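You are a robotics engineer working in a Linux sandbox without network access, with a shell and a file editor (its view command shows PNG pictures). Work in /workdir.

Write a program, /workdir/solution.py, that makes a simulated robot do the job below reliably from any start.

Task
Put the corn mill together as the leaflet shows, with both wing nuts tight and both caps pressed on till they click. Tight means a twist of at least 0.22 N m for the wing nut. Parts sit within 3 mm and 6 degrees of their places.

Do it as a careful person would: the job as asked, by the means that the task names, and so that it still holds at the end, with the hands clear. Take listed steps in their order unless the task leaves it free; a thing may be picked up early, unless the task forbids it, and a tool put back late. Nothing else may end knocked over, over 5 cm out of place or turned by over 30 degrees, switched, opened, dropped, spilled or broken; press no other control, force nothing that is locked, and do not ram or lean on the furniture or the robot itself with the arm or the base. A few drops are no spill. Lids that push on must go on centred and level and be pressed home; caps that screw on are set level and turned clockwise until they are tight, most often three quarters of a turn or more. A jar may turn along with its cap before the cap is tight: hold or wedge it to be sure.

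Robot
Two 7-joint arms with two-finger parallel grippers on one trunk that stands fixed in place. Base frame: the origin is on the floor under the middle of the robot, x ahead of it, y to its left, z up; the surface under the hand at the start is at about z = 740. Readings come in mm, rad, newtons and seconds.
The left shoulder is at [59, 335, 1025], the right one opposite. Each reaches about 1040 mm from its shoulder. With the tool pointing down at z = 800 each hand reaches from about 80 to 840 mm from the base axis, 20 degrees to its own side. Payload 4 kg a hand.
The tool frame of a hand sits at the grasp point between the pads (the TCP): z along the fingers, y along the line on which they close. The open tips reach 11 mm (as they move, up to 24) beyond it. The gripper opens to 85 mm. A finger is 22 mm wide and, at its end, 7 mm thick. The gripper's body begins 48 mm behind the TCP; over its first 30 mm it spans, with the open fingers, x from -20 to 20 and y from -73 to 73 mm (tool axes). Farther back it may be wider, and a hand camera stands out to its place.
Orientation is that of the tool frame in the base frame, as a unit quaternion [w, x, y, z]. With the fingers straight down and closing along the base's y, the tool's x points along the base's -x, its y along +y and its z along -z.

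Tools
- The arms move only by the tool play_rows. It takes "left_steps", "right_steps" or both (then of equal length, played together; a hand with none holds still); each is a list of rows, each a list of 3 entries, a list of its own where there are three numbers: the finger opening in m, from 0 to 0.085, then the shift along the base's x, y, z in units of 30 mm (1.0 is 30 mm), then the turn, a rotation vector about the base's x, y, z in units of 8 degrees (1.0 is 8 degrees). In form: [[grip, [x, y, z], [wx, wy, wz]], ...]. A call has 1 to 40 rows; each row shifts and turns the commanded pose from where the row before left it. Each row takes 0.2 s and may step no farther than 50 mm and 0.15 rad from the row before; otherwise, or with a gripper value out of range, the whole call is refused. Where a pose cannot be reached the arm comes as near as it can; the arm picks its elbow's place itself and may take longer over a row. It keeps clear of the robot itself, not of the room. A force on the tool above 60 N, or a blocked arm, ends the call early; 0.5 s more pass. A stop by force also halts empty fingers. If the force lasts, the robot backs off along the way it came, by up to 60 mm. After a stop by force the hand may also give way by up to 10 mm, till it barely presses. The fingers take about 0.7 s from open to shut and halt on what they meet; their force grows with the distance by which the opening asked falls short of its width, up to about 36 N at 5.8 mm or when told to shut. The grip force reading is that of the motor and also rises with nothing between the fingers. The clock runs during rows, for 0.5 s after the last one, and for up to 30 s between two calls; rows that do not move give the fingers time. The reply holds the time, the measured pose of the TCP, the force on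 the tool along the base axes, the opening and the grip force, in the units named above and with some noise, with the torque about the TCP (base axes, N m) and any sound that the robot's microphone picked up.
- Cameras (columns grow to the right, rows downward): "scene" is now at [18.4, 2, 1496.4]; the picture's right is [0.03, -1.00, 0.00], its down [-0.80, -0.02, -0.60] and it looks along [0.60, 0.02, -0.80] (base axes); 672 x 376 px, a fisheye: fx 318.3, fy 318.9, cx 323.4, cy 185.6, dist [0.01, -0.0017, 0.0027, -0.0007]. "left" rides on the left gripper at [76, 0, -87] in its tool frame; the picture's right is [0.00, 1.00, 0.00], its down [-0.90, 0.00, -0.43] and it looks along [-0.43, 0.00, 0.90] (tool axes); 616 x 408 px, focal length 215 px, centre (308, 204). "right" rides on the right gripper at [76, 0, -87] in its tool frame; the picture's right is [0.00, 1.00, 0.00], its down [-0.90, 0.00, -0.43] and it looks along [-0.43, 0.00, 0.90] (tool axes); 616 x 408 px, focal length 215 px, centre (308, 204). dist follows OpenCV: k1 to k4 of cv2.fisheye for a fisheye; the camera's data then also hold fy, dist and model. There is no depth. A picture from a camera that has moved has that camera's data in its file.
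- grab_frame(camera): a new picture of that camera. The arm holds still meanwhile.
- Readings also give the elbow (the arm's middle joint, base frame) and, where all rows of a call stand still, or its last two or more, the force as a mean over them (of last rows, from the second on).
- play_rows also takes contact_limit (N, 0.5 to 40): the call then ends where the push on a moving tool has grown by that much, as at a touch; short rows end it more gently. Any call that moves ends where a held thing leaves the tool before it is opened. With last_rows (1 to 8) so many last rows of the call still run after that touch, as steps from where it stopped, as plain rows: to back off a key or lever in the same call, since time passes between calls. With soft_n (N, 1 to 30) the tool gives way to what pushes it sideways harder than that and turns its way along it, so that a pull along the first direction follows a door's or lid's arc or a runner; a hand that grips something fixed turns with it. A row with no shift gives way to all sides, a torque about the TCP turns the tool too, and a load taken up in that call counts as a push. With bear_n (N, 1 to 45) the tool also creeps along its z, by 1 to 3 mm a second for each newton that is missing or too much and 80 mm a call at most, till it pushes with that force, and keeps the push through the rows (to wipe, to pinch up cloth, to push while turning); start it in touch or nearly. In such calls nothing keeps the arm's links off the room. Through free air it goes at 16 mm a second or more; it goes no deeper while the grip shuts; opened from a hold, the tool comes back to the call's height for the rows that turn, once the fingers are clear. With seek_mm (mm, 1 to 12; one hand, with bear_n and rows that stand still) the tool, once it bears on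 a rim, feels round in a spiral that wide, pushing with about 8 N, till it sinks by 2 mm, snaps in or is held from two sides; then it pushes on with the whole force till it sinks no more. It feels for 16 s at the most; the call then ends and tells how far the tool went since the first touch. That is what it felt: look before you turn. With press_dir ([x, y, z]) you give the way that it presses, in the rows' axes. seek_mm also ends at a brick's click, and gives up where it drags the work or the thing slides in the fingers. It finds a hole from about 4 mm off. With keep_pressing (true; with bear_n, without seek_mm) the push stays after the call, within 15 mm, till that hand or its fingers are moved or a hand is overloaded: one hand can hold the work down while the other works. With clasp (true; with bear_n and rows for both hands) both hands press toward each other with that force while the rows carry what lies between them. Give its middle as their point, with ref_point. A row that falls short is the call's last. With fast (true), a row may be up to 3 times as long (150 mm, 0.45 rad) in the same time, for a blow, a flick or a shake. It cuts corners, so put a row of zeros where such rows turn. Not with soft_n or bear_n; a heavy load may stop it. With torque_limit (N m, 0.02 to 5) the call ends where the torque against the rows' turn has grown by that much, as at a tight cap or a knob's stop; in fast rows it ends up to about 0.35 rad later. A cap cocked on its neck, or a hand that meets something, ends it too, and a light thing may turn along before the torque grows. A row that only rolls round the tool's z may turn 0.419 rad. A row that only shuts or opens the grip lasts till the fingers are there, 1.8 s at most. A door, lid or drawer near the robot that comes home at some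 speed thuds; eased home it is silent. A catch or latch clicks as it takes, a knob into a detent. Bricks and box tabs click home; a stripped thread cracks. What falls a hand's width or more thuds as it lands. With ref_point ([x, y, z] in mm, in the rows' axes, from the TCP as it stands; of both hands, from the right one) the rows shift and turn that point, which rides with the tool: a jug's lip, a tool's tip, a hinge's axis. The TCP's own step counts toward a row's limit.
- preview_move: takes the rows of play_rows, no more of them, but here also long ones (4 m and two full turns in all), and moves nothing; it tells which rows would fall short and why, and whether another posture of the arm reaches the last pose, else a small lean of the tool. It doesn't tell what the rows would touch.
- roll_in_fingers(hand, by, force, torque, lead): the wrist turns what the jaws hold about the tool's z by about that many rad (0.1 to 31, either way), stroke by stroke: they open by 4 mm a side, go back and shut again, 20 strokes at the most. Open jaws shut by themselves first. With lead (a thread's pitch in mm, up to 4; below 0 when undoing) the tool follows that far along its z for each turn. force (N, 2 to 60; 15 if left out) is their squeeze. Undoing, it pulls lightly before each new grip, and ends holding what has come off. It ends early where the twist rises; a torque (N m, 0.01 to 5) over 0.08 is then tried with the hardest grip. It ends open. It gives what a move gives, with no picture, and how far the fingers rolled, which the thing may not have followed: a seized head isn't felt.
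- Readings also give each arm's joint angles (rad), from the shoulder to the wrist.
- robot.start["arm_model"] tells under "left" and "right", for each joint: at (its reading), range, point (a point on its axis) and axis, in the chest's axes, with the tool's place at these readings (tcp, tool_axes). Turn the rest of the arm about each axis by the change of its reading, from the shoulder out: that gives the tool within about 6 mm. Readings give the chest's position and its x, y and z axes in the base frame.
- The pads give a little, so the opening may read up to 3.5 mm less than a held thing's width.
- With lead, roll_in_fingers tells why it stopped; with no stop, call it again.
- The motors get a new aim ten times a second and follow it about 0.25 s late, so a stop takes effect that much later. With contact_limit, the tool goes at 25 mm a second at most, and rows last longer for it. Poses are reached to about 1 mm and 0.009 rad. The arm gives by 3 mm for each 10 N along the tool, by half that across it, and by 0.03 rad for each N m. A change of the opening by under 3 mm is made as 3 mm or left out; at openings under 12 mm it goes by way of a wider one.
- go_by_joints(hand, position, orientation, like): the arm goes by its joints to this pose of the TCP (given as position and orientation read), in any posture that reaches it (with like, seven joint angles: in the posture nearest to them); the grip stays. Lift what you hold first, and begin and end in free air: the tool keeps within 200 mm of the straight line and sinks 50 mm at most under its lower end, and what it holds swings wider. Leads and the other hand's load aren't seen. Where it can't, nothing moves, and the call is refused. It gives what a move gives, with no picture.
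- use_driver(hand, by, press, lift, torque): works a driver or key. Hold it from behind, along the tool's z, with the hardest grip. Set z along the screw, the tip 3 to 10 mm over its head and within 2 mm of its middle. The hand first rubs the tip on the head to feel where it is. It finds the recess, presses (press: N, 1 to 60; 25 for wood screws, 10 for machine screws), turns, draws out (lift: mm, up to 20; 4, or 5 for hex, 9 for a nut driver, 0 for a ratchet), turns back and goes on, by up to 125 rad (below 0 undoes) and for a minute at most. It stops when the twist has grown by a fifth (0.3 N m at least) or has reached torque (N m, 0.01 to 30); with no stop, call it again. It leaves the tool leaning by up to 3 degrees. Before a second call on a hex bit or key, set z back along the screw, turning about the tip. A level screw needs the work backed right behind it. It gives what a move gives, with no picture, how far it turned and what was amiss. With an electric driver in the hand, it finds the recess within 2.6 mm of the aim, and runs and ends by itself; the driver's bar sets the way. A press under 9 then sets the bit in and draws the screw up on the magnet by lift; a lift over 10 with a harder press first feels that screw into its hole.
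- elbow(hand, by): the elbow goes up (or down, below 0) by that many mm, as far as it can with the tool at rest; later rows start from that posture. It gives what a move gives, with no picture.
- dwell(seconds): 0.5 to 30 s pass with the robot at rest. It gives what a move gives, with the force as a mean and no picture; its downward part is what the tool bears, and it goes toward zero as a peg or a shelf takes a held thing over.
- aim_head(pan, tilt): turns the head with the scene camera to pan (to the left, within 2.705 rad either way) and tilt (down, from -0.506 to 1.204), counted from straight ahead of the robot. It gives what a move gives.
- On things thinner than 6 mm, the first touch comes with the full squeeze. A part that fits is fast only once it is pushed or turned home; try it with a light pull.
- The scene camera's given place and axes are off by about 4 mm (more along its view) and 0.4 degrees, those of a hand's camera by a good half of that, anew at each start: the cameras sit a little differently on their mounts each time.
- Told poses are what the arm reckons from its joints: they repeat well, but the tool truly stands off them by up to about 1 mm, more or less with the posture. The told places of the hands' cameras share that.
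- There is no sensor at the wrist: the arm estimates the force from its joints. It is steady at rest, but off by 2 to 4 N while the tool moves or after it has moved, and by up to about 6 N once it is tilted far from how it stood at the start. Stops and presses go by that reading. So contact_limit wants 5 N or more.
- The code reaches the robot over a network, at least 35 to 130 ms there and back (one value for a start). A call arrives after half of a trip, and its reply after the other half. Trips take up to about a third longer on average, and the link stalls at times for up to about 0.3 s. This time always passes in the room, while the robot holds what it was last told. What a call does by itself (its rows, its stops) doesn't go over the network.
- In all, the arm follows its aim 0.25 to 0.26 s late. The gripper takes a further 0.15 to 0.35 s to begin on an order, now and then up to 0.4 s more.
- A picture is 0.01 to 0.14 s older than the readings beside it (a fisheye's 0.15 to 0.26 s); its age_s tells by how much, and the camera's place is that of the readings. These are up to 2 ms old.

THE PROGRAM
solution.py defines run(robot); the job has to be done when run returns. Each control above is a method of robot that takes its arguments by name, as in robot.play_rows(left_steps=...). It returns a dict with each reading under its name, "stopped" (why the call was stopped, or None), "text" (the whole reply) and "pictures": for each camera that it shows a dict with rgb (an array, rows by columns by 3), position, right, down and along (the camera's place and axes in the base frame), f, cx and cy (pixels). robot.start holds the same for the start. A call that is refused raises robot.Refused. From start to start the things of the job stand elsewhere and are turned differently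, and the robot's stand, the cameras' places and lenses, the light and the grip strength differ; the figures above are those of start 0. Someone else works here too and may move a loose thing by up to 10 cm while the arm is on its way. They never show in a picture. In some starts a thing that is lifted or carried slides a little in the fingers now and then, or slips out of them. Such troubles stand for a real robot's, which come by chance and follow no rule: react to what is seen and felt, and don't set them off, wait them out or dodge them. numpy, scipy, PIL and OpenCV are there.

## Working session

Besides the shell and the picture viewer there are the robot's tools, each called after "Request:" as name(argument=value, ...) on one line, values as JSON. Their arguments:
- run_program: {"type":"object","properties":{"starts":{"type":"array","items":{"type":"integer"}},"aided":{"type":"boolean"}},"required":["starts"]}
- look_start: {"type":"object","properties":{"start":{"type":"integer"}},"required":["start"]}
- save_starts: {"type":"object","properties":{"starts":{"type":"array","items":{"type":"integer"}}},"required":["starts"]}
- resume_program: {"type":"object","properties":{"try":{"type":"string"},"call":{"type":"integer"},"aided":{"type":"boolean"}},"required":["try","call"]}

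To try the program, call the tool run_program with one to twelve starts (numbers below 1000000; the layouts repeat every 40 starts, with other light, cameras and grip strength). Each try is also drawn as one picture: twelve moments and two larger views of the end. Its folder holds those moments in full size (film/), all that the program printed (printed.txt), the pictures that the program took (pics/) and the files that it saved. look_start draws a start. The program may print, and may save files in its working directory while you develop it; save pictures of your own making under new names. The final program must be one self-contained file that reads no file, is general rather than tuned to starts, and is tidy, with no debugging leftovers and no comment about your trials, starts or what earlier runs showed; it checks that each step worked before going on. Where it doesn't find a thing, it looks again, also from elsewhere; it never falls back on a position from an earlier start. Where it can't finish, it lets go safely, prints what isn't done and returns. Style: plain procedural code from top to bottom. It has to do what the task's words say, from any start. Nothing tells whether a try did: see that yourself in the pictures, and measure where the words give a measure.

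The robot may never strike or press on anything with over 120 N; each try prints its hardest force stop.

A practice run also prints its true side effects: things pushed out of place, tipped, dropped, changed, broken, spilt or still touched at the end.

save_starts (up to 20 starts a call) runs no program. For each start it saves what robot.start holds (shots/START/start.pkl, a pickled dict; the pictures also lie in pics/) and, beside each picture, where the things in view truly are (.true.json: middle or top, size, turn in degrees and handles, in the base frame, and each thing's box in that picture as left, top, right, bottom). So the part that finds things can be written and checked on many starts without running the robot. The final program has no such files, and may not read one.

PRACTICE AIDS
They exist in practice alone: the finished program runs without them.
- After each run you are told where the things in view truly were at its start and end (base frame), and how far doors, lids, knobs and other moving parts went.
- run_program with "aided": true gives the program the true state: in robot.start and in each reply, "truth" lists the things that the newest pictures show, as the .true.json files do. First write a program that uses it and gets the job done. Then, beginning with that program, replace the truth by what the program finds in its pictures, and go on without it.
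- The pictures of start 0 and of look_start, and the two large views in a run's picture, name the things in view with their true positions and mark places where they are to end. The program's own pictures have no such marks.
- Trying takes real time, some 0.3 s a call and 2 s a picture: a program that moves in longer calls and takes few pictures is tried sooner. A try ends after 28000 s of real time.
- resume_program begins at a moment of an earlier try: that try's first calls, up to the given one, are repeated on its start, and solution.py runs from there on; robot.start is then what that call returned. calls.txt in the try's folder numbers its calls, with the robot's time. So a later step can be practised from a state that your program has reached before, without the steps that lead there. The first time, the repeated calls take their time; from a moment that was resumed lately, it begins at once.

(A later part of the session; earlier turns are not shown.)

```bash
cd /workdir/dev; cat src/10_parts* src/60_pick*
```

```text
"""Puts the corn mill together in the leaflet's order.

Every part has a small solid model. The models' edges are fitted to the pictures
of the hand cameras to find a part, to see how it sits in the fingers and to see
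that it is home. Lengths are mm, angles degrees, poses 4 x 4 matrices.
"""
import collections
import functools
import itertools
import pickle  # DBG
import re

import cv2
import numpy as np
from scipy.spatial.transform import Rotation

cv2.setNumThreads(1)

TABLE, MAT = 740.0, 750.0
UP = np.array([0.0, 0.0, 1.0])


# ---------------------------------------------------------------- poses

def pose(x=0.0, y=0.0, z=0.0, yaw=0.0, pitch=0.0):
    c, s = np.cos(np.radians(yaw)), np.sin(np.radians(yaw))
    cp, sp = np.cos(np.radians(pitch)), np.sin(np.radians(pitch))
    return np.array([[c * cp, -s, c * sp, x], [s * cp, c, s * sp, y],
                     [-sp, 0, cp, z], [0, 0, 0, 1.0]])


def inverse(frame):
    return np.linalg.inv(frame)


def apply(frame, points):
    return np.asarray(points) @ frame[:3, :3].T + frame[:3, 3]


def shifted(frame, by):
    return pose(*by) @ frame


def turned(frame, rotation_vector, about):
    turn = np.eye(4)
    turn[:3, :3] = cv2.Rodrigues(np.radians(rotation_vector).astype(float))[0]
    turn[:3, 3] = about - turn[:3, :3] @ about
    return turn @ frame


def turn_between(a, b):
    return Rotation.from_matrix(b[:3, :3] @ a[:3, :3].T).as_rotvec(degrees=True)


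def yaw_of(frame):
    return np.degrees(np.arctan2(-frame[0, 1], frame[1, 1]))


def heading_of(frame):
    """Like yaw_of, for a part that may be rolled about its x."""
    return np.degrees(np.arctan2(frame[1, 0], frame[0, 0]))


def roll_of(frame):
    return np.degrees(np.arctan2(frame[2, 1], frame[2, 2]))


def is_lying(frame):
    return frame[2, 2] < 0.8


def wrap(angle, period=360.0):
    return (angle + period / 2) % period - period / 2


def length(vectors):
    return np.sqrt(np.einsum('...i,...i', vectors, vectors))


def unit(vectors):
    return vectors / (length(vectors)[..., None] + 1e-9)


# ---------------------------------------------------------------- solid models

def rod(radius, z0, z1, x=0.0, top=None):
    return {'x': x, 'r': (radius, top or radius), 'z': (z0, z1)}


def slab(corners, z0, z1, top=None):
    corners = np.array([corners, top or corners], float)
    normals = unit(np.roll(corners[0], -1, 0) - corners[0]) @ [[0, -1], [1, 0]]
    return {'corners': corners, 'normals': normals, 'offsets': (normals * corners).sum(2).T, 'z': (z0, z1)}


def oblong(long, wide, x=0.0, y=0.0):
    a, b = long / 2, wide / 2
    return [(x + a, y - b), (x + a, y + b), (x - a, y + b), (x - a, y - b)]


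def block(long, wide, z0, z1, x=0.0, y=0.0):
    return slab(oblong(long, wide, x, y), z0, z1)


def wing(side):
    root, belly, tip = (oblong(long, 3.8, side * x) for long, x in ((4, 6.5), (10.4, 13.6), (6, 13.9)))
    return [slab(root, 2.2, 14.9, belly), slab(belly, 14.9, 19.8, tip)]


def hole(shape):
    return dict(shape, hole=True)


POST_X, PIN_X, WEIGHT_X = 98.0, 90.0, -48.0
OCTAGON = [(115.5, -30), (115.5, 30), (60, 61.5), (-60, 61.5),
           (-115.5, 30), (-115.5, -30), (-60, -61.5), (60, -61.5)]

# The mat's rails, pegs, socket and rest as (x, y, long, wide, high) in its own frame.
FIXTURES = [(-50, -170, 8, 44, 7), (90, -170, 8, 44, 7), (200, -170, 8, 30, 7), (250, -170, 8, 30, 7),
            (-85, -110, 7, 7, 9), (-35, -110, 7, 7, 9), (20, -110, 7, 7, 10), (170, 50, 20, 20, 17),
            (230, 50, 7, 7, 11), (285, 50, 7, 7, 11), (335, 50, 7, 7, 10), (235, -30, 5, 5, 9),
            (320, -30, 8, 30, 15)]

# Each part from the middle of its foot; a hole cuts the shapes that come before it.
SHAPES = {
    'base': [slab(OCTAGON, 0, 15.4), rod(23, 15.4, 22), block(19.7, 19.7, 22, 31),
             rod(3.9, 15.4, 164.5, POST_X), rod(3.9, 15.4, 164.5, -POST_X)],
    'pan': [rod(76, 0, 36), hole(rod(73, 3, 37)), hole(rod(24.6, -1, 3.01))],
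    'bed stone': [rod(49.8, 0, 23.5), rod(12.8, 23.5, 38), hole(rod(7.3, 10, 39))],
    'bush': [rod(11, 12, 20), rod(6.7, 0, 12), hole(rod(5.2, -1, 21))],
    'spindle': [rod(4.9, 0, 110), block(12, 12, 20, 37.5), block(7, 7, 110, 132.5),
                rod(2.8, 132.5, 143.5)],
    'runner stone': [rod(49.9, 0, 23.5), rod(27.3, 23.5, 38), hole(rod(21.2, -1, 39)),
                     rod(13.2, 24, 38), block(44, 8, 24, 38), hole(block(12.8, 12.8, -1, 39))],
    'worm': [rod(9.6, 0, 30), hole(rod(5.3, -1, 31))],
    'hopper': [rod(52, 44, 60), rod(32, 14, 44, top=51.5), rod(32, 0, 14), hole(rod(49, 44, 61)),
               hole(rod(29, 14, 44.01, top=49)), hole(rod(29, -1, 14.01))],
    'tube': [rod(8.9, 0, 122), hole(rod(4.9, -1, 123))],
    'bridge': [block(228, 32, 0, 10), hole(rod(7.3, -1, 11)),
               hole(rod(4.6, -1, 11, POST_X)), hole(rod(4.6, -1, 11, -POST_X))],
    'washer': [rod(8, 0, 1.6), hole(rod(4.3, -1, 3))],
    'wing nut': [*wing(1), *wing(-1), rod(8.2, 0, 11.8), hole(rod(4.7, -1, 12))],
    'crank': [block(148, 13.8, 15.2, 22, 26), rod(15.6, 11.7, 33.8, WEIGHT_X), rod(11, 0, 22),
              rod(3.9, 22, 66.5, PIN_X), rod(2.3, 66.5, 75, PIN_X), hole(block(7.4, 7.4, -1, 23))],
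    'black cap': [rod(10.1, 0, 15)],
    'grip': [rod(11.9, 5, 43.8), rod(8, 0, 5), hole(rod(4.2, -1, 45))],
    'blue cap': [rod(7.1, 0, 12.6)],
    'mat': [block(868, 315, TABLE - MAT, 0, y=-60)],
    'fixtures': [block(long, wide, 0, high, x, y) for x, y, long, wide, high in FIXTURES],
    'post': [rod(3.9, 110, 164.5)],
}
SOLIDS = {kind: [shape for shape in SHAPES[kind] if 'hole' not in shape] for kind in SHAPES}


def shape_distance(shape, points):
    z0, z1 = shape['z']
    z = points[..., 2]
    if 'r' in shape:
        flat = np.sqrt((points[..., 0] - shape['x']) ** 2 + points[..., 1] ** 2)
        flat = flat - np.interp(z, shape['z'], shape['r'])
    else:
        share = np.clip((z - z0) / (z1 - z0), 0, 1)
        flat = np.max([points[..., 0] * a + points[..., 1] * b - low - (high - low) * share
                       for (a, b), (low, high) in zip(shape['normals'], shape['offsets'])], 0)
    return np.maximum(flat, np.maximum(z0 - z, z - z1))


def part_distance(kind, points):
    """About how far points of the part's frame are from it; below 0 inside."""
    distance = np.inf
    for shape in SHAPES[kind]:
        if 'hole' in shape:
            distance = np.maximum(distance, -shape_distance(shape, points))
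        else:
            distance = np.minimum(distance, shape_distance(shape, points))
    return distance


def contour(shape, z, spacing, most=36):
    """Points round a shape at the height z, with their outward normals."""
    if 'r' in shape:
        radius = np.interp(z, shape['z'], shape['r'])
        count = int(np.clip(2 * np.pi * radius / spacing, 12, 2 * most))
        angles = np.arange(count) * 2 * np.pi / count
        normals = np.c_[np.cos(angles), np.sin(angles)]
        points = normals * radius + [shape['x'], 0]
    else:
        points, normals = [], []
        low, high = shape['corners']
        corners = low + (high - low) * np.interp(z, shape['z'], (0, 1))
        for a, b, normal in zip(corners, np.roll(corners, -1, 0), shape['normals']):
            count = int(np.clip(length(b - a) / spacing, 4, most))
            points += [a + (b - a) * (i + 1) / (count + 1) for i in range(count)]
            normals += [normal] * count
    return np.c_[points, np.full(len(points), z)], np.c_[normals, np.zeros(len(points))]


def level_edges(kind):
    """Points and directions of the edges that are level when the part stands."""
    heights = sorted({round(z, 1) for shape in SHAPES[kind] for z in shape['z']})
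    found = []
    for shape, z in itertools.product(SHAPES[kind], heights):
        if shape['z'][0] <= z <= shape['z'][1]:
            points, normals = contour(shape, z, 1.8)
            inside = sum(part_distance(kind, points + a * normals + b * UP) < 0
                         for a in (-0.4, 0.4) for b in (-0.15, 0.15))
            found.append(np.c_[points, np.cross(UP, normals)][inside % 2 == 1])
    return np.unique(np.vstack(found).round(3), axis=0)


def upright_edges(kind, eye):
    """Corners and flanks of the part's solids, as seen from eye in its frame."""
    found = [np.zeros((0, 6))]
    for solid in SOLIDS[kind]:
        z0, z1 = solid['z']
        if z1 - z0 < 5:
            continue
        if 'r' in solid:
            middle = np.array([solid['x'], 0])
            toward = eye[:2] - middle
            spread = np.arccos(min(1.0, max(solid['r']) / (length(toward) + 1e-9)))
            angles = np.arctan2(toward[1], toward[0]) + np.array([-spread, spread])
            sides = np.c_[np.cos(angles), np.sin(angles)] if spread > 0.3 else []
            lines = [[middle + side * r for r in solid['r']] for side in sides]
        else:
            lines = zip(*solid['corners'])
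        count = int(min((z1 - z0) / 2.5, 30))
        for low, high in lines:
            a, b = np.r_[low, z0], np.r_[high, z1]
            points = np.linspace(a, b, count + 2)[1:-1]
            if abs(unit(eye - a) @ unit(b - a)) < 0.985:
                found.append(np.c_[points, np.tile(unit(b - a), (count, 1))])
    return np.vstack(found)


def hull_points(kind):
    """Points all over the part's outside and inside its wide hollows, to keep the hand clear of it."""
    found = []
    for shape in SHAPES[kind]:
        z0, z1 = shape['z']
        if 'hole' not in shape:
            found += [contour(shape, z, 6)[0] for z in np.linspace(z0, z1, int((z1 - z0) / 12) + 2)]
        elif min(shape.get('r', [0])) > 25:
            found += [contour(shape, z, 6)[0] for z in (z0 + 1, z1 - 1)]
    return np.vstack(found)


EDGES = {kind: level_edges(kind) for kind in SHAPES}
HULLS = {kind: hull_points(kind) for kind in SHAPES}
# The worm's thread stands out from its core, but shows no steady edges.
HULLS['worm'][:, :2] *= 11 / 9.6
HEIGHTS = {kind: HULLS[kind][:, 2].max() for kind in SHAPES}
RADII = {kind: length(HULLS[kind][:, :2]).max() for kind in SHAPES}


@functools.cache
def body_points(kind):
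    """Points that fill the part."""
    ranges = [slice(low + 0.9, high, 2.0) for low, high in zip(HULLS[kind].min(0), HULLS[kind].max(0))]
    points = np.mgrid[ranges].reshape(3, -1).T
    return points[part_distance(kind, points) < 0]


def middle_of(kind, frame):
    return apply(frame, HEIGHTS[kind] / 2 * UP)


def lowest(kind, frame):
    return apply(frame, HULLS[kind])[:, 2].min()


def resting(kind, place, level, roll=0.0):
    """The pose of a part that rests on a level with its middle over place, rolled about its x."""
    frame = pose(*place[:2])
    frame = turned(frame, [roll, 0, 0], middle_of(kind, frame))
    return shifted(frame, (level - lowest(kind, frame)) * UP)


def tip_reach(gap):
    """How far the finger tips reach beyond the TCP; they swing on 57 mm links."""
    return 24 - 57 + np.sqrt(57 ** 2 - (gap / 2 - 6) ** 2)


def hand_boxes(gap):
    """Boxes (x0, y0, z0, x1, y1, z1) round half of the hand and its camera, the finger tip first."""
    tip, inner = tip_reach(gap), gap / 2
    return np.array([
        (-11, inner, tip - 38, 11, inner + 7, tip),
        (-11, inner, tip - 45, 11, inner + 15, tip - 16),
        (-19, inner, -48, 19, inner + 32, tip - 38),
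        (-19, min(inner, inner / 2 + 4), -48, 19, min(inner + 48, 73), tip - 50),
        (-20, -73, -78, 20, 73, -48),
        (-38, -73, -105, 38, 73, -78),
        (-46, -46, -250, 46, 46, -105),
        (-65, -65, -380, 65, 65, -250),
        (61, -15, -118, 99, 15, -82),
        (0, -48, -185, 75, 48, -140)])


def hand_distance(points, gap):
    """About how far points of the tool frame are from the hand."""
    folded = np.array([points[..., 0].ravel(), abs(points[..., 1]).ravel(), points[..., 2].ravel()])
    distances = [np.maximum(box[:3] - folded, folded - box[3:]).max(0) for box in hand_boxes(gap)[..., None]]
    return np.min(distances, 0).reshape(points.shape[:-1])


def hand_depths(tool, gap):
    """The height of the lowest point of each of the hand's boxes."""
    return tool[2, 3] + (hand_boxes(gap).reshape(-1, 2, 3) * tool[2, :3]).min(1).sum(1)


# ---------------------------------------------------------------- choosing a grasp

LEANS = (0, 10, -10, 20, -20, 30, -30, 38, -38)
STEEP_LEANS = (*LEANS, 25, 45, -45, -52, -59, -65)

# width: between the pads; low: of the finger tips over the part's foot; rim: how far from
# the axis a wall is gripped; yaws: the ways of gripping it, against its own yaw; skew:
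# how far off these the pads still meet its hub; swing: how far it may have to be turned
# either way till its square fits; along: how far from its foot a fallen part is gripped,
# with low counted from what it lies on; give: how much closer the pads may come; x: where
# on a long part.
Hold = collections.namedtuple('Hold', 'width low rim yaws skew swing along leans give x',
                              defaults=(0, tuple(range(0, 360, 15)), 0, 0, 0, LEANS, 2.5, 0))
HOLDS = {
    'pan': Hold(3.2, 12, rim=74.5),
    'bed stone': Hold(26, 25.5, swing=50),
    'bush': Hold(22, 13),
    'spindle': Hold(6.9, 113.5, yaws=(0, 90, 180, 270)),
    'runner stone': Hold(55, 25.5, yaws=tuple(range(0, 360, 6)), swing=12),
    'worm': Hold(22, 8),
    'hopper': Hold(4.5, 45, rim=50.5),
    'tube': Hold(18, 96),
    'bridge': Hold(32, 0, yaws=(0, 180)),
    'washer': Hold(16, -5, yaws=(0, 180), leans=LEANS[:5]),
    'wing nut': Hold(16.8, 2, yaws=(0, 180), skew=18),
    'crank': Hold(22, 5, yaws=(0, 180), skew=14, swing=10),
    'black cap': Hold(20.8, 3),
    'grip': Hold(24, 20),
    'blue cap': Hold(14.4, 3),
}
WING_TIPS = [Hold(37, 6, yaws=(90, 270)), Hold(37, 11.2, yaws=(90, 270), leans=LEANS[:3])]
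SELF_RIGHTING = ('wing nut', *CAPS)
FLAT_WASHER = Hold(16, -1, leans=(0,))
COUNTERWEIGHT = Hold(31.5, 2.5, yaws=(90, 270), along=33, leans=(25, 30, 38, 45, -45, -52, -59), x=WEIGHT_X)
FALLEN_GRIPS = {'wing nut': (37, 16), 'bush': (22, 17), 'worm': (22, 18), 'grip': (24, 28), 'tube': (18, 104),
                'spindle': (9.8, 62), 'crank': (22, -1), 'black cap': (20.8, 13), 'blue cap': (14.4, 12)}
# These only serve to lay a part out in the open.
SPARE_GRIPS, SPARE_LEANS = {'tube': (61, 25), 'spindle': (100, 9)}, (0, 10, -10, 20, -20, -30, -38)

# yaw: against the part's own; side: picks a bowl's wall, or an edge of the pads; gap: on the way in.
Grasp = collections.namedtuple('Grasp', 'hand hold yaw lean side gap')


def holds_of(kind, frame):
    """The holds that suit a part as it rests, the best first."""
    if kind == 'crank' and abs(frame[2, 2]) < 0.8:
        return [COUNTERWEIGHT]
    if is_lying(frame) and kind in FALLEN_GRIPS:
        width, along = FALLEN_GRIPS[kind]
        across = Hold(width, 1, yaws=(90, 270), along=along, leans=STEEP_LEANS)
        if kind in SLENDER:
            return [across, *(across._replace(along=along, leans=SPARE_LEANS) for along in SPARE_GRIPS[kind])]
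        by_ends = Hold(HEIGHTS[kind], 1, yaws=(0, 180), along=HEIGHTS[kind] / 2, give=9 if kind == 'wing nut' else 2.5)
< truncated lines 365-405 >
...te(holds_of(kind, frame)):
        for hand, yaw, skew in itertools.product(SIDES, hold.yaws, {-hold.skew, 0, hold.skew}):
            yaw += first + skew
            cost = 3 * rank + 0.4 * (hand != job['at work']) + abs(skew) / 10
            cost += 0 if hold.along else 10 * abs(frame[:3, 2] @ pose(yaw=own + yaw)[:3, 1])
            cost += sum(3 * (abs(wrap(own + yaw - missed, period)) < 40)
                        for missed in thing['misses'] for period in (180, 360))
            for lean, margin in itertools.product(hold.leans, (20, 8)):
                more = (lean / 22) ** 2 + 20 / margin + 3 * (kind == 'spindle' and lean < 0)
                ways += [(cost + more + 2 * abs(side), Grasp(hand, hold, yaw, lean, side, hold.width + margin))
                         for side in sides_of(kind, hold, lean)]
    return sorted(ways)


def leaflet_cloud(job):
    """Points on the slope behind the mat where the leaflet may lean."""
    along, high = np.mgrid[-400:400:20, 0:280:20].reshape(2, -1)
    return apply(job['mat'], np.c_[along, 125 + 0.55 * high, high])


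def surroundings(job, thing, place, level):
    """The points of the mat and of the other things that are near a place and over a level.

    A leaning spindle counts as upright, since a part that is threaded on it draws it so.
    """
    things = [(kind, pose(*frame[:3, 3], yaw_of(frame)) if kind == 'spindle' and not is_lying(frame) else frame)
              for kind, frame in known_things(job, thing)]
    cloud = np.vstack([apply(job['mat'], MAT_CLOUD), *(apply(frame, HULLS[kind]) for kind, frame in things)])
    return cloud[(cloud[:, 2] > level) & (length(cloud[:, :2] - place[:2]) < 340)]


def pose_cost(job, hand, tool, lift, gaps, cloud):
    """How awkward it is to come straight down to a pose from lift above it; inf if impossible."""
    arm = job['arms'][hand]
    if hand_depths(tool, gaps[0])[2:].min() < MAT + 4 or not -67 < lean_of(tool) < 47:
        return np.inf
    cost = max(strain(arm, tool), strain(arm, shifted(tool, lift * UP)))
    if cost == np.inf:
        return cost
    room = min(clearance(cloud, shifted(tool, up * UP), gap) for gap in gaps for up in (0, 25, 60))
    if room < 0.5:
        return np.inf
    return cost + 12 / room + max(0, 20 - clearance(leaflet_cloud(job), tool, max(gaps))) / 6


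def spins_of(kind, key):
    """The turns that a key allows (any, if it is 0), with their costs: the crank would have to be swung back."""
    return {spin: 10 + abs(wrap(spin)) / 30 if kind == 'crank' and spin else 0 for spin in range(0, 360, key or 15)}


def seat_cost(job, hand, hold, tool, seat, lift, cloud):
    """Like pose_cost, with room to turn the part to and fro on its seat."""
    tools = [turned(tool, turn * UP, seat[:3, 3]) for turn in {-hold.swing, 0, hold.swing}]
    return max(pose_cost(job, hand, tool, lift, [hold.width, hold.width + 12], cloud) for tool in tools)


def cheapest(plans):
    return min(plans, key=lambda plan: plan[0])


def plan_grasp(job, thing, seat, spins, lift):
    """The cost, grasp and end pose of the easiest way to bring a part down from lift over seat, at one of the spins."""
    kind, frame = thing['kind'], thing['pose']
    hold = holds_of(kind, frame)[0]
    here, there = (surroundings(job, thing, place[:3, 3], floor_of(kind, place, hold) + max(hold.low - 1, 1))
                   for place in (frame, seat))
    if kind == 'crank':
        x, _, z = HULLS[kind].T
        here = np.vstack([here, apply(frame, HULLS[kind][(z > 25) & (abs(x - hold.x) > 20)])])
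    ends = [(turned(seat, spin * UP, middle_of(kind, seat)), cost) for spin, cost in spins.items()]
    best, placing = (np.inf, None, None), {}
    for picking, grasp in grasps_of(job, thing):
        if picking >= best[0]:
            break
        hand, tool = grasp.hand, grasp_pose(kind, frame, grasp)
        picking += pose_cost(job, hand, tool, 60, [grasp.hold.width, grasp.gap], here)
        for end, cost in ends if picking < best[0] else []:
            final = end @ inverse(frame) @ tool
            if grasp.hold.along and grasp.side and hand_depths(final, grasp.hold.width)[0] < lowest(kind, end):
                continue
            name = (hand, grasp.hold, grasp.side, round(yaw_of(final) / 3), round(lean_of(final) / 2))
            if name not in placing:
                placing[name] = seat_cost(job, hand, grasp.hold, final, end, lift, there)
            cost += picking + placing[name] + abs(wrap(yaw_of(final) - yaw_of(tool))) / 900
            if cost < best[0]:
                best = (cost, grasp, end)
    note('   plan', kind, best[0], best[1] and best[1]._replace(hold=best[1].hold.width), best[2])  # DBG
    return best


# ---------------------------------------------------------------- picking a part

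def sight(job, thing, views):
    """Measures a loose part anew, with two views also how it rests; tells if it is still there."""
    kind, known = thing['kind'], known_things(job, thing)
    lying = is_lying(thing['pose'])
    fit = fit_near(views, kind, thing['pose'], (-4, 0, 4) if LOOKS[kind].period or lying else (0,), known)
    if len(views) > 1:
        fits = [fit_askew(views, kind, fit, known)]
        if lying or fits[0][0] < SURE:
            rolls = (0, *ROLLS.get(kind, ()))
            score, frame = fit_resting(views, kind, middle_of(kind, fit[1]), known, job['mat'], rolls)
            fits.append((score - 0.1, frame))
        fit = best_fit(fits)
    matches = [match([view], kind, fit[1], known) for view in views]
    note('   sight', kind, [view['n'] for view in views], round(fit[0], 2), np.array(matches), fit[1], (fit[1] - thing['pose'])[:3, 3])  # DBG
    if fit[0] < (FAIR if len(views) > 1 else 0.7 * FAIR) or matches[-1] < 0.3 * matches[0]:
        return thing['confirmed']
    thing['pose'] = fit[1]
    return True


def side_look(job, hand, tool, gap, offsets):
    """A free pose higher up than the given one, and to its side by one of the offsets."""
    arm, cloud = job['arms'][hand], obstacles(job)
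    tools = [within_reach(arm, shifted(tool, up * UP + offset * tool[:3, 1]))
             for up in (60, 100, 140, 180) for offset in offsets]
    costs = [min(strain(arm, trial), 50) + trial[2, 3] / 30
             + max(0, 25 - clearance(cloud, trial, gap, job['loads'][hand])) ** 2 / 5 for trial in tools]
    return tools[np.argmin(costs)]


def is_holding(job, hand, hold):
    return hold.width - hold.give < gap_now(job, hand) < hold.width + 3


def approach(job, thing, grasp, hover):
    """Brings the hand over a part, looking at it on the way; tells if it rests as was planned for."""
    kind, hand, planned, views = thing['kind'], grasp.hand, thing['pose'], []
    offset = 75 + HEIGHTS[kind] / 2 * (not is_lying(planned))
    for _ in range(2):
        tool = grasp_pose(kind, thing['pose'], grasp, hover)
        goal = tool if views else side_look(job, hand, tool, grasp.gap, (offset, -offset))
        if not travel(job, hand, goal, grasp.gap) and (views or not travel(job, hand, tool, grasp.gap)):
            thing['misses'].append(yaw_of(tool))
            return False
        views.append(photograph(job, hand))
        if not sight(job, thing, views):
            seek_again(job, thing)
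            return False
        if length(turn_between(planned, thing['pose'])) > 12:
            return False
    return length(middle_of(kind, thing['pose']) - middle_of(kind, planned)) < 6


def gripped_pose(job, thing, view):
    """Where a part is once the pads have shut on it and set it square."""
    kind, frame, tool = thing['kind'], thing['pose'], view['tool']
    axis, closing = frame[:3, 2], tool[:3, 1]
    endwise = (axis @ closing) * closing
    square = np.degrees(np.cross(axis, unit(max(endwise, axis - endwise, key=length))))
    frame = turned(frame, square, apply(tool, [0, 0, 18]))
    frame = refine_resting([view], kind, frame, known_things(job, thing), 1.7)
    if kind == 'spindle':
        frame = turned(frame, wrap(yaw_of(tool) - heading_of(frame), 90) * UP, apply(frame, 121 * UP))
    return frame


def pick(job, thing, grasp):
    """Takes a part; tells if it has it, or if that has to be tried again."""
    kind, hand, hold = thing['kind'], grasp.hand, grasp.hold
    use_hand(job, hand)
    high = np.ptp(apply(thing['pose'], HULLS[kind])[:, 2]) if hold.along else HEIGHTS[kind]
    hover = min(high - hold.low + 14, 58)
    if not approach(job, thing, grasp, hover):
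        return False
    tool = grasp_pose(kind, thing['pose'], grasp)
    move(job, hand, grasp_pose(kind, thing['pose'], grasp, hover))
    if descend(job, hand, tool):
        rise(job, hand, 1.5)
    if hold == FLAT_WASHER:
        bear(job, hand, 7, keep_pressing=True)
    if length((tool_now(job, hand) - tool)[:3, 3]) < 4.5:
        set_grip(job, hand, 0.0)
    thing['confirmed'] = False
    if not is_holding(job, hand, hold):
        note('   missed', kind, gap_now(job, hand), tool_now(job, hand)[:3, 3] - tool[:3, 3], photograph(job, hand)['n'])  # DBG
        thing['misses'].append(yaw_of(tool))
        set_grip(job, hand, max(grasp.gap, gap_now(job, hand)))
        rise(job, hand, hover)
        if len(thing['misses']) % 2 == 0:
            seek_again(job, thing)
        return False
    view = photograph(job, hand)
    frame = gripped_pose(job, thing, view)
    note('   gripped', kind, view['n'], gap_now(job, hand), 'moved', (frame - thing['pose'])[:3, 3], 'held', (inverse(view['tool']) @ frame)[:3, 3], round(match([view], kind, frame), 2))  # DBG
    thing.update({'hold': hold, 'held': inverse(view['tool']) @ frame, 'taken from': frame, 'slid': 0.0})
    job['loads'][hand] = thing
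    rise(job, hand, 40, 8)
    if not is_holding(job, hand, hold):
        lose_load(job, hand)
    return True


def let_go(job, hand, back):
    """Opens the fingers a little and draws the hand straight up by back."""
    thing, job['loads'][hand] = job['loads'][hand], None
    set_grip(job, hand, thing['hold'].width + 12)
    rise(job, hand, back)


def set_down(job, hand, goal):
    """Sets the held part down at a pose on the mat."""
    thing = job['loads'][hand]
    if not travel(job, hand, shifted(goal @ inverse(thing['held']), 40 * UP)):
        raise Trouble(f"the {thing['kind']} cannot be set down")
    follow_load(job, hand, photograph(job, hand))
    descend(job, hand, shifted(goal @ inverse(thing['held']), -(1.5 + thing['slid']) * UP))
    if thing['kind'] not in SMALL and thing['pose'][2, 3] > goal[2, 3] + 3:
        bear(job, hand, 8, seek_mm=4)
    let_go(job, hand, 50)
    thing['pose'] = goal


def free_spots(job, kind):
    """Four places on the mat with room for a part, far from other things and near the mill."""
    reach, foot = (45, 0) if kind == 'crank' else (RADII[kind], RADII[kind])
    clouds = [(obstacles(job)[::3], reach), (apply(job['mat'], MAT_CLOUD)[::3], foot)]
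    known, costs = known_things(job), {}
    for x, y in itertools.product(range(-400, 401, 20), range(-180, 61, 20)):
        place = apply(job['mat'], [x, y, 0])
        room = min((length((cloud - place)[:, :2]) - 0.4 * (cloud[:, 2] - MAT)).min() - own for cloud, own in clouds)
        room = min(room, length(place - job['base']['pose'][:3, 3]) - RADII['pan'] - reach - 20)
        if room > 8 + min(HEIGHTS[kind] / 3, 20) and not is_taken(place, known):
            costs[tuple(place)] = np.hypot(x, y + 120) / 15 - min(room, 30 + HEIGHTS[kind] / 3)
    spots = []
    for place in map(np.array, sorted(costs, key=costs.get)):
        if all(length(place - spot) > 110 for spot in spots):
            spots.append(place)
    return spots[:4]


def better_rests(kind, frame):
    """The rolls, best first, at which a part can be put down, each with its key for spins."""
    if kind not in ('spindle', 'washer'):
        yield 0, 0
    if is_lying(frame):
        if kind in SELF_RIGHTING:
            yield 25, 0
        yield 90, 180
        yield roll_of(frame), 180


def plan_turning(job, thing, goal, spins, lift):
    """Like plan_grasp; a part on its head can be tipped toward any side, a lying one with two like ends either way."""
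    kind, frame, plans = thing['kind'], thing['pose'], []
    on_head = frame[2, 2] < -0.95 and goal[2, 2] < 0.5 and not LOOKS[kind].period
    frames = [frame @ pose(yaw=turn) for turn in range(0, 360, 30 if on_head else 360)]
    if kind in TWO_ENDED and frame[2, 2] < 0.2:
        frames.append(flipped(kind, frame))
    for thing['pose'] in frames:
        plans.append((*plan_grasp(job, thing, goal, spins, lift), thing['pose']))
    *plan, thing['pose'] = cheapest(plans)
    return plan


def free_spins(job, thing, goal, key):
    """Like spins_of, for a part that is put down at goal and has to keep clear of the others."""
    kind, cloud = thing['kind'], surroundings(job, thing, goal[:3, 3], TABLE)
    ends = {spin: turned(goal, spin * UP, middle_of(kind, goal)) for spin in spins_of(kind, key)}
    return {spin: 0 for spin, end in ends.items() if part_distance(kind, apply(inverse(end), cloud)).min() > 7}


def lay_out(job, thing):
    """Stands a part in the open, or lays it so that it can be stood up next; tells if there is a way to."""
    kind = thing['kind']
    for (roll, key), spot in itertools.product(better_rests(kind, thing['pose']), free_spots(job, kind)):
        goal = resting(kind, spot, MAT, roll)
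        _, grasp, goal = plan_turning(job, thing, goal, free_spins(job, thing, goal, key), 50)
        if grasp:
            if pick(job, thing, grasp):
                set_down(job, grasp.hand, goal)
                thing['misses'] = []
                if not is_lying(goal):
                    thing['pose'] = pose(*spot, heading_of(goal))
            return True
    return False


def loose_near(job, place, reach):
    """The loose parts that come within reach of a place, the nearest first."""
    loose = [thing for thing in job['things'] if not thing['fitted'] and thing['pose'] is not None]
    depths = [depth_within(place, thing['kind'], thing['pose']) for thing in loose]
    return [loose[i] for i in np.argsort(depths)[::-1] if depths[i] > -reach]


def rearrange(job, thing):
    """Makes a part easier to take by laying it out, or else one of its neighbours."""
    others = [other for other in loose_near(job, middle_of(thing['kind'], thing['pose']), 110) if other is not thing]
    if not any(lay_out(job, mover) for mover in [thing, *others]):
        lose_sight(thing)
        raise Trouble(f"no hand can bring the {thing['kind']} to its place")


def clear_round_mill(job):
    """Lays out the parts that stand where the pan is to go, or too near for the fingers."""
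    for _ in range(5):
        middle = job['base']['pose'][:3, 3]
        near = [thing for thing in loose_near(job, middle, RADII['pan'] + 18) if thing['kind'] in SMALL]
        if not any(lay_out(job, thing) for thing in near + loose_near(job, middle, RADII['pan'] + 5)):
            return
```

```bash
cd /workdir/dev; sed -n 54,100p src/60_pick.py; cat src/40_arm.py
```

```text
            return [across, *(across._replace(along=along, leans=SPARE_LEANS) for along in SPARE_GRIPS[kind])]
        by_ends = Hold(HEIGHTS[kind], 1, yaws=(0, 180), along=HEIGHTS[kind] / 2, give=9 if kind == 'wing nut' else 2.5)
        return [across, by_ends] if kind in SMALL and abs(frame[2, 2]) < 0.5 else [across]
    if kind == 'washer' and abs(lowest(kind, frame) - MAT - LOOKS[kind].raised) > 3.5:
        return [FLAT_WASHER]
    return [HOLDS[kind], *WING_TIPS] if kind == 'wing nut' else [HOLDS[kind]]


def sides_of(kind, hold, lean):
    """A bowl is gripped by either wall, a small part also near an edge of the pads."""
    if hold.rim:
        return 1, -1
    if kind not in (*SMALL, 'tube') or abs(lean) > 20:
        return 0,
    return (0, 1, -1, 1.6, -1.6) if hold.along else (0, 1, -1)


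def floor_of(kind, frame, hold):
    return lowest(kind, frame) if hold.along else frame[2, 3]


def grasp_pose(kind, frame, grasp, back=0.0):
    """The tool's pose for gripping a part that rests at frame, or that far back on its way in."""
    hold, yaw, lean = grasp.hold, heading_of(frame) + grasp.yaw, np.radians(grasp.lean)
    height = hold.low + 6 * np.cos(lean) + 11 * abs(np.sin(lean))
    if hold.along:
        x, y, z = apply(frame, [hold.x, 0, hold.along])
        pads = pose(x, y, max(lowest(kind, frame) + height, z - 4), yaw)
    else:
        ahead, _, upward = apply(pose(yaw=-yaw), frame[:3, 2])
        pads = pose(*apply(frame, height * UP), yaw, np.degrees(np.arctan2(ahead, upward)))
    aside = [0, grasp.side * hold.rim, back] if hold.rim else [6 * grasp.side or 3.6 * np.sign(lean), 0, 0]
    tool = pads @ tool_pose(aside, 0, grasp.lean) @ pose(z=6 - tip_reach(hold.width))
    return tool if hold.rim else shifted(tool, back * UP)


def grasps_of(job, thing):
    """All ways to grip a part, each with a cost of its own, the cheapest first."""
    kind, frame, ways = thing['kind'], thing['pose'], []
    own, (x, y, upward) = heading_of(frame), frame[:3, 2]
    usual = np.degrees(np.arctan2(y, x)) if upward < 0.995 else yaw_of(job['mat']) + 90
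    first = 0 if LOOKS[kind].period or is_lying(frame) else usual - own
    for rank, hold in enumerate(holds_of(kind, frame)):
        for hand, yaw, skew in itertools.product(SIDES, hold.yaws, {-hold.skew, 0, hold.skew}):
            yaw += first + skew
            cost = 3 * rank + 0.4 * (hand != job['at work']) + abs(skew) / 10
            cost += 0 if hold.along else 10 * abs(frame[:3, 2] @ pose(yaw=own + yaw)[:3, 1])


# ---------------------------------------------------------------- moving the arms

class Trouble(Exception):
    """A step did not work."""


SIDES = {'left': 1, 'right': -1}
FINGERS_DOWN = np.diag([-1.0, 1.0, -1.0, 1.0])
CAMERA_AT = np.array([76.0, 0.0, -87.0])
CAMERA_LEAN = 25.5
# The table stands against a wall: hands and wrists stay within this distance of the mat's middle.
ROOM = 590.0


def tool_pose(point, yaw, lean=0.0):
    """Fingers down, closing on a level line; a lean above 0 lowers the camera's side."""
    return pose(*point, yaw, -lean) @ FINGERS_DOWN


def lean_of(tool):
    return np.degrees(np.arctan2(-tool[2, 0], -tool[2, 2]))


def ask(job, control, **arguments):
    """Uses a control of the robot, and keeps its readings and the sounds heard meanwhile."""
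    reply = getattr(job['robot'], control)(**arguments)
    job['reply'] = {**job['reply'], **reply}
    job['sounds'] += re.findall(r'\w+', ' '.join(re.findall('heard: (.*)', reply['text'])))
    trace(job, control, arguments)  # DBG
    return reply


def tool_now(job, hand):
    tool = pose(*job['reply'][hand + '_position'])
    tool[:3, :3] = Rotation.from_quat(np.roll(job['reply'][hand + '_orientation'], -1)).as_matrix()
    return tool


def gap_now(job, hand):
    return job['reply'][hand + '_finger_gap']


def read_arm(start, hand):
    model = start['arm_model'][hand]
    points = np.array(model['point'])
    return {'shoulder': points[1] @ np.array(start['chest axes']) + start['chest position'],
            'upper': length(points[3] - points[1]), 'fore': length(points[5] - points[3]),
            'hand': length(model['tcp'] - points[5]), 'neighbour': None, 'mat': None, 'rest': None,
            'roll sign': -np.sign(np.array(model['tool_axes'])[2] @ model['axis'][6])}


def to_wrist(arm, tool):
    return tool[:3, 3] - arm['hand'] * tool[:3, 2] - arm['shoulder']


def to_elbow(arm, wrist):
    """The way from the shoulder to the elbow when that is as high as it can be."""
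    along = (arm['upper'] ** 2 - arm['fore'] ** 2 + wrist @ wrist) / (2 * length(wrist))
    upward = unit(np.cross(wrist, np.cross(UP, wrist)))
    return along * unit(wrist) + np.sqrt(max(arm['upper'] ** 2 - along ** 2, 1)) * upward


def posture(arm, tool):
    """The arm's spare reach, and its wrist's twist, bend and roll with the elbow up."""
    wrist = to_wrist(arm, tool)
    spare = arm['upper'] + arm['fore'] - length(wrist)
    forearm = unit(wrist - to_elbow(arm, wrist))
    hinge = unit(np.cross(forearm, tool[:3, 2]))
    twist = np.arccos(hinge @ unit(np.cross(UP, wrist)))
    bend = np.arccos(forearm @ tool[:3, 2])
    roll = np.arctan2(-hinge @ tool[:3, 0], hinge @ tool[:3, 1])
    return spare, np.degrees(twist), np.degrees(bend), wrap(np.degrees(roll) - 180)


def strain(arm, tool):
    """0 for an easy pose, more toward the arm's limits, the resting arm and the wall, inf beyond them."""
    wrist = to_wrist(arm, tool)
    if not 265 < length(wrist) < arm['upper'] + arm['fore'] - 9:
        return np.inf
    spare, twist, bend, roll = posture(arm, tool)
    apart = length((arm['neighbour'] - arm['shoulder'] - wrist)[:, :2]).min()
    out = abs((np.array([arm['shoulder'] + wrist, tool[:3, 3]]) - arm['mat'][:3, 3]) @ arm['mat'][:3, 0]).max()
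    if twist > 95 or not 12 < bend < 111 or abs(roll) > 170 or apart < 195 or out > ROOM:
        return np.inf
    nearness = [(50 - spare) / 25, (spare - 420) / 40, (40 - bend) / 15, (bend - 100) / 10, (twist - 78) / 6,
                (abs(roll) - 150) / 20, (280 - apart) / 50, (out - ROOM + 40) / 25]
    return float((np.maximum(nearness, 0) ** 2).sum())


def is_too_far(arm, tool):
    return length(to_wrist(arm, tool)) > arm['upper'] + arm['fore'] - 8 or posture(arm, tool)[2] > 112


def within_reach(arm, tool):
    """The pose, drawn level toward the shoulder if the arm is too short or the wrist too bent for it."""
    if not is_too_far(arm, tool):
        return tool
    inward, drawn = -unit(to_wrist(arm, tool) * [1, 1, 0]), 256
    for less in (128, 64, 32, 16, 8, 4, 2):
        if not is_too_far(arm, shifted(tool, (drawn - less) * inward)):
            drawn -= less
    return shifted(tool, drawn * inward)


def known_things(job, *but):
    """The kinds and poses of the things that have been found, without those in the hands."""
    return [(thing['kind'], thing['pose']) for thing in job['things']
            if thing['pose'] is not None and not any(thing is other for other in (*but, *job['loads'].values()))]


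def obstacles(job, *but):
    return np.vstack([np.zeros((0, 3)), *(apply(frame, HULLS[kind]) for kind, frame in known_things(job, *but))])


def clearance(cloud, tool, gap, load=None):
    """The room between the hand, with the part that it holds, and a cloud of points."""
    local = apply(inverse(tool), cloud)
    near = (abs(local[:, 0] - 25) < 110) & (abs(local[:, 1]) < 110) & (local[:, 2] < 60)
    room = hand_distance(local[near], gap).min(initial=35)
    if load:
        local = apply(inverse(load['held']), local)
        local = local[(length(local[:, :2]) < RADII[load['kind']] + 35) & (local[:, 2] > -35)]
        for solid in SOLIDS[load['kind']]:
            room = shape_distance(solid, local).min(initial=room)
    return room


def rows_along(path, gap):
    """Rows that take the tool through the poses of path."""
    rows = []
    for a, b in zip(path, path[1:]):
        shift, turn = b[:3, 3] - a[:3, 3], turn_between(a, b)
        count = int(max(length(shift) / 48, length(turn) / 8.4)) + 1
        rows += [[gap / 1000, (shift / count / 30).tolist(), (turn / count / 8).tolist()]] * count
    return rows


def still_rows(gap, count):
    return [[gap / 1000, [0, 0, 0], [0, 0, 0]]] * count


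def between(a, b, share):
    return shifted(turned(a, turn_between(a, b) * share, a[:3, 3]), (b - a)[:3, 3] * share)


def lose_sight(thing):
    """Takes note that a part has to be looked for again, first where it last was."""
    thing.update({'pose': None, 'fitted': False, 'last place': middle_of(thing['kind'], thing['pose'])})


def lose_load(job, hand):
    """Takes note that the held part has fallen, somewhere under the hand."""
    thing, job['loads'][hand] = job['loads'][hand], None
    lose_sight(thing)
    rise(job, hand, 50)
    raise Trouble(f"the {thing['kind']} slipped out of the fingers")


def play(job, hand, rows, **options):
    """Plays rows of any number; tells why they stopped, or None.

    The arm comes to rest a little off its aim, differently each time, so moves
    begin from the aim, which the readings correct only in part.
    """
    for first in range(0, len(rows), 40):
        if ask(job, 'play_rows', **{hand + '_steps': rows[first:first + 40]}, **options)['stopped']:
            break
    aim, tool = job['aims'][hand], tool_now(job, hand)
    for _, shift, turn in rows:
        aim = shifted(turned(aim, 8 * np.array(turn), aim[:3, 3]), 30 * np.array(shift))
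    off = length((tool - aim)[:3, 3]) > 2.5 or length(turn_between(aim, tool)) > 1
    job['aims'][hand] = between(aim, tool, 1 if off or 'bear_n' in options or job['reply']['stopped'] else 0.3)
    job['grip'][hand] = rows[-1][0] * 1000
    load = job['loads'][hand]
    if load:
        load['pose'] = tool @ load['held']
        if 'left the tool' in str(job['reply']['stopped']):
            lose_load(job, hand)
    return job['reply']['stopped']


def glide(job, hand, goal, count, **options):
    """A straight move in count rows."""
    path = [between(job['aims'][hand], goal, share) for share in np.linspace(0, 1, count + 1)]
    return play(job, hand, rows_along(path, job['grip'][hand]), **options)


def move(job, hand, goal, pace=20.0, **options):
    """A straight move of pace mm a row."""
    return glide(job, hand, goal, int(length((goal - job['aims'][hand])[:3, 3]) / pace) + 1, **options)


def descend(job, hand, goal):
    """A straight move that is slow at its end and stops at a touch."""
    start = job['aims'][hand]
    far = length((goal - start)[:3, 3])
    left = [rest for rest in (*range(400, 4, -4), 4, 2.5, 1.2) if rest < far]
    path = [start, *(between(goal, start, rest / far) for rest in left), goal]
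    return play(job, hand, rows_along(path, job['grip'][hand]), contact_limit=9)


def rise(job, hand, by, pace=12.0):
    move(job, hand, within_reach(job['arms'][hand], shifted(job['aims'][hand], by * UP)), pace)


def set_grip(job, hand, gap):
    play(job, hand, still_rows(gap, 1))


def bear(job, hand, force, rows=None, **options):
    """Presses straight down with that force."""
    rows = rows or still_rows(job['grip'][hand], 3)
    return play(job, hand, rows, bear_n=force, press_dir=[0, 0, -1], **options)


def arch(arm, start, goal, turn, height):
    """Three lists of poses: up from start to the height, over with the turn, and down to goal."""
    a, b = start[:3, 3], goal[:3, 3]
    corners = np.array([[*a, 0], [*a[:2], max(a[2], height), 0], [*b[:2], max(b[2], height), 1], [*b, 1]])
    lean, upright = lean_of(goal) - lean_of(start), min(abs(turn) / 90, 1)
    legs = []
    for first, last in zip(corners, corners[1:]):
        angle = np.hypot(turn, lean) * (last[3] - first[3])
        count = int(np.ceil(max(length(last[:3] - first[:3]) / 34, angle / 6.3) - 0.02))
        legs.append([])
        for share in np.linspace(0, 1, count + 1)[1:]:
            *point, done = first + (last - first) * (share - 0.05 * np.sin(2 * np.pi * share))
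            leaning = (lean_of(start) + lean * done) * (1 - upright * np.sin(np.pi * done))
            legs[-1].append(within_reach(arm, tool_pose(point, yaw_of(start) + turn * done, leaning)))
    return legs


def free_path(job, hand, goal, gap):
    """The lowest path to goal that keeps well clear of all things; failing that the clearest, or None."""
    arm, load, start = job['arms'][hand], job['loads'][hand], job['aims'][hand]
    roll = arm['roll sign'] * np.degrees(job['reply'][hand + '_joint angles'][6])
    bearings = [np.degrees(np.arctan2(*to_wrist(arm, tool)[1::-1])) for tool in (start, goal)]
    rough = posture(arm, goal)[3] - roll + bearings[1] - bearings[0]
    turn = rough + wrap(yaw_of(goal) - yaw_of(start) - rough)
    least = min(start[2, 3], goal[2, 3])
    if length((goal - start)[:2, 3]) > 160:
        hang = max(tool[2, 3] - lowest(load['kind'], tool @ load['held']) for tool in (start, goal)) if load else 25
        least = max(least, MAT + 90 + hang)
    cloud, best = obstacles(job), (-np.inf, None)
    at_ends = [clearance(cloud, tool, gap, load) for tool in (start, goal)]
    for height in np.arange(least, max(least + 1, 1140), 15):
        up, over, down = arch(arm, start, goal, turn, height)
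        path = [start, *up, *over, *down, goal]
        over = [path[len(up)], *over]
        over += [between(a, b, 0.5) for a, b in zip(over, over[1:])]
        wanted = ((up, min(at_ends[0], 8) - 3), (over, 18), (down, min(at_ends[1], 8) - 3))
        spare = min(clearance(cloud, tool, gap, load) - room for leg, room in wanted for tool in leg)
        if spare >= 0:
            return path
        if spare > best[0] + 1:
            best = (spare, path)
    note('   tight path', best[0], at_ends, max(tool[2, 3] for tool in best[1]))  # DBG
    return best[1] if best[0] > -14 else None


def raise_elbow(job, hand):
    """The elbow wanders sideways as the hand turns; brings it back up, away from the wall."""
    arm = job['arms'][hand]
    for _ in range(3):
        way = arm['shoulder'] + to_elbow(arm, to_wrist(arm, tool_now(job, hand))) - job['reply'][hand + '_elbow']
        if length(way) > 70 and way[2] > 3:
            ask(job, 'elbow', hand=hand, by=float(way[2] + 3))


def travel(job, hand, goal, gap=None):
    """Takes the hand to goal over everything that is in the way; tells if it arrived."""
    gap = job['grip'][hand] if gap is None else gap
    for _ in range(3):
        raise_elbow(job, hand)
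        path = None if is_too_far(job['arms'][hand], goal) else free_path(job, hand, goal, gap)
        if path is None:
            note('   travel refused', hand, goal)  # DBG
            return False
        rows = rows_along(path, gap)
        stages = 1 + int(sum(8 * length(np.array(turn)) for _, _, turn in rows) / 150)
        for stage in np.array_split(range(len(rows)), stages):
            if play(job, hand, [rows[i] for i in stage]):
                return False
            raise_elbow(job, hand)
        tool = tool_now(job, hand)
        if length((tool - goal)[:3, 3]) < 4 and length(turn_between(tool, goal)) < 2:
            return True
        note('   travel short', hand, (tool - goal)[:3, 3].round(1), turn_between(tool, goal).round(1), job['reply'][hand + '_joint angles'], np.round(posture(job['arms'][hand], tool)), np.round(posture(job['arms'][hand], goal)))  # DBG
        if length(np.array(job['reply'][hand + '_force'])[:2]) > 12:
            break
    return False


def choose_rests(job):
    """Gives each hand a place to rest, high up beyond its end of the mat, that the other keeps away from."""
    for hand, other in itertools.permutations(SIDES):
        arm, x = job['arms'][hand], -SIDES[hand] * (ROOM - 30)
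        shoulder = apply(inverse(job['mat']), arm['shoulder'])
        y = shoulder[1] + np.sqrt(max(350 ** 2 - (x - shoulder[0]) ** 2, 200 ** 2))
        arm['rest'] = tool_pose(apply(job['mat'], [x, y, 350]), 150 * SIDES[hand])
        arm['mat'] = job['mat']
        job['arms'][other]['neighbour'] = np.linspace(arm['shoulder'], arm['rest'][:3, 3], 8)


def park(job, hand):
    return travel(job, hand, job['arms'][hand]['rest'])


def unwind(job, hand):
    """Undoes, at the place of rest, the turn that the shoulder and the upper arm have made against each other."""
    if park(job, hand):
        shoulder, pitch, upper, *others = job['reply'][hand + '_joint angles']
        ask(job, 'go_by_joints', hand=hand, like=[shoulder - upper, pitch * np.cos(upper), 0.0, *others],
            position=job['reply'][hand + '_position'], orientation=job['reply'][hand + '_orientation'])
        job['aims'][hand] = tool_now(job, hand)


def use_hand(job, hand):
    if job['at work'] != hand:
        park(job, 'left' if hand == 'right' else 'right')
    job['at work'] = hand
    if abs(job['reply'][hand + '_joint angles'][2]) > 1.9 and not job['loads'][hand]:
        unwind(job, hand)


def hands_in_turn(job):
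    """Both hands, first the one at work."""
    return sorted(SIDES, key=lambda hand: hand != job['at work'])


def photograph(job, hand):
    picture = ask(job, 'grab_frame', camera=hand)['pictures'][hand]
    view = make_view(picture, tool_now(job, hand), gap_now(job, hand), job['mounts'][hand])
    load = job['loads'][hand]
    if load:
        view['load'] = [(load['kind'], view['tool'] @ load['held'])]
    keep(job, hand, picture, view)  # DBG
    return view


def eye_pose(target, distance, yaw, lean, slant):
    """The tool's pose that sets its camera at a distance from target, slant off the vertical."""
    tool = tool_pose((0, 0, 0), yaw, lean)
    eye = target + distance * pose(yaw=yaw, pitch=-slant)[:3, 2]
    return shifted(tool, eye - apply(tool, CAMERA_AT))


def new_job(robot):
    job = {'robot': robot, 'reply': robot.start, 'things': [], 'base': None, 'mat': None,
           'placed': [], 'done': 0, 'at work': None, 'sounds': [],
           'arms': {hand: read_arm(robot.start, hand) for hand in SIDES},
           'grip': dict.fromkeys(SIDES, 85.0), 'loads': dict.fromkeys(SIDES),
           'mounts': {hand: np.eye(4) for hand in SIDES}}
    job['aims'] = {hand: tool_now(job, hand) for hand in SIDES}
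    return job
```

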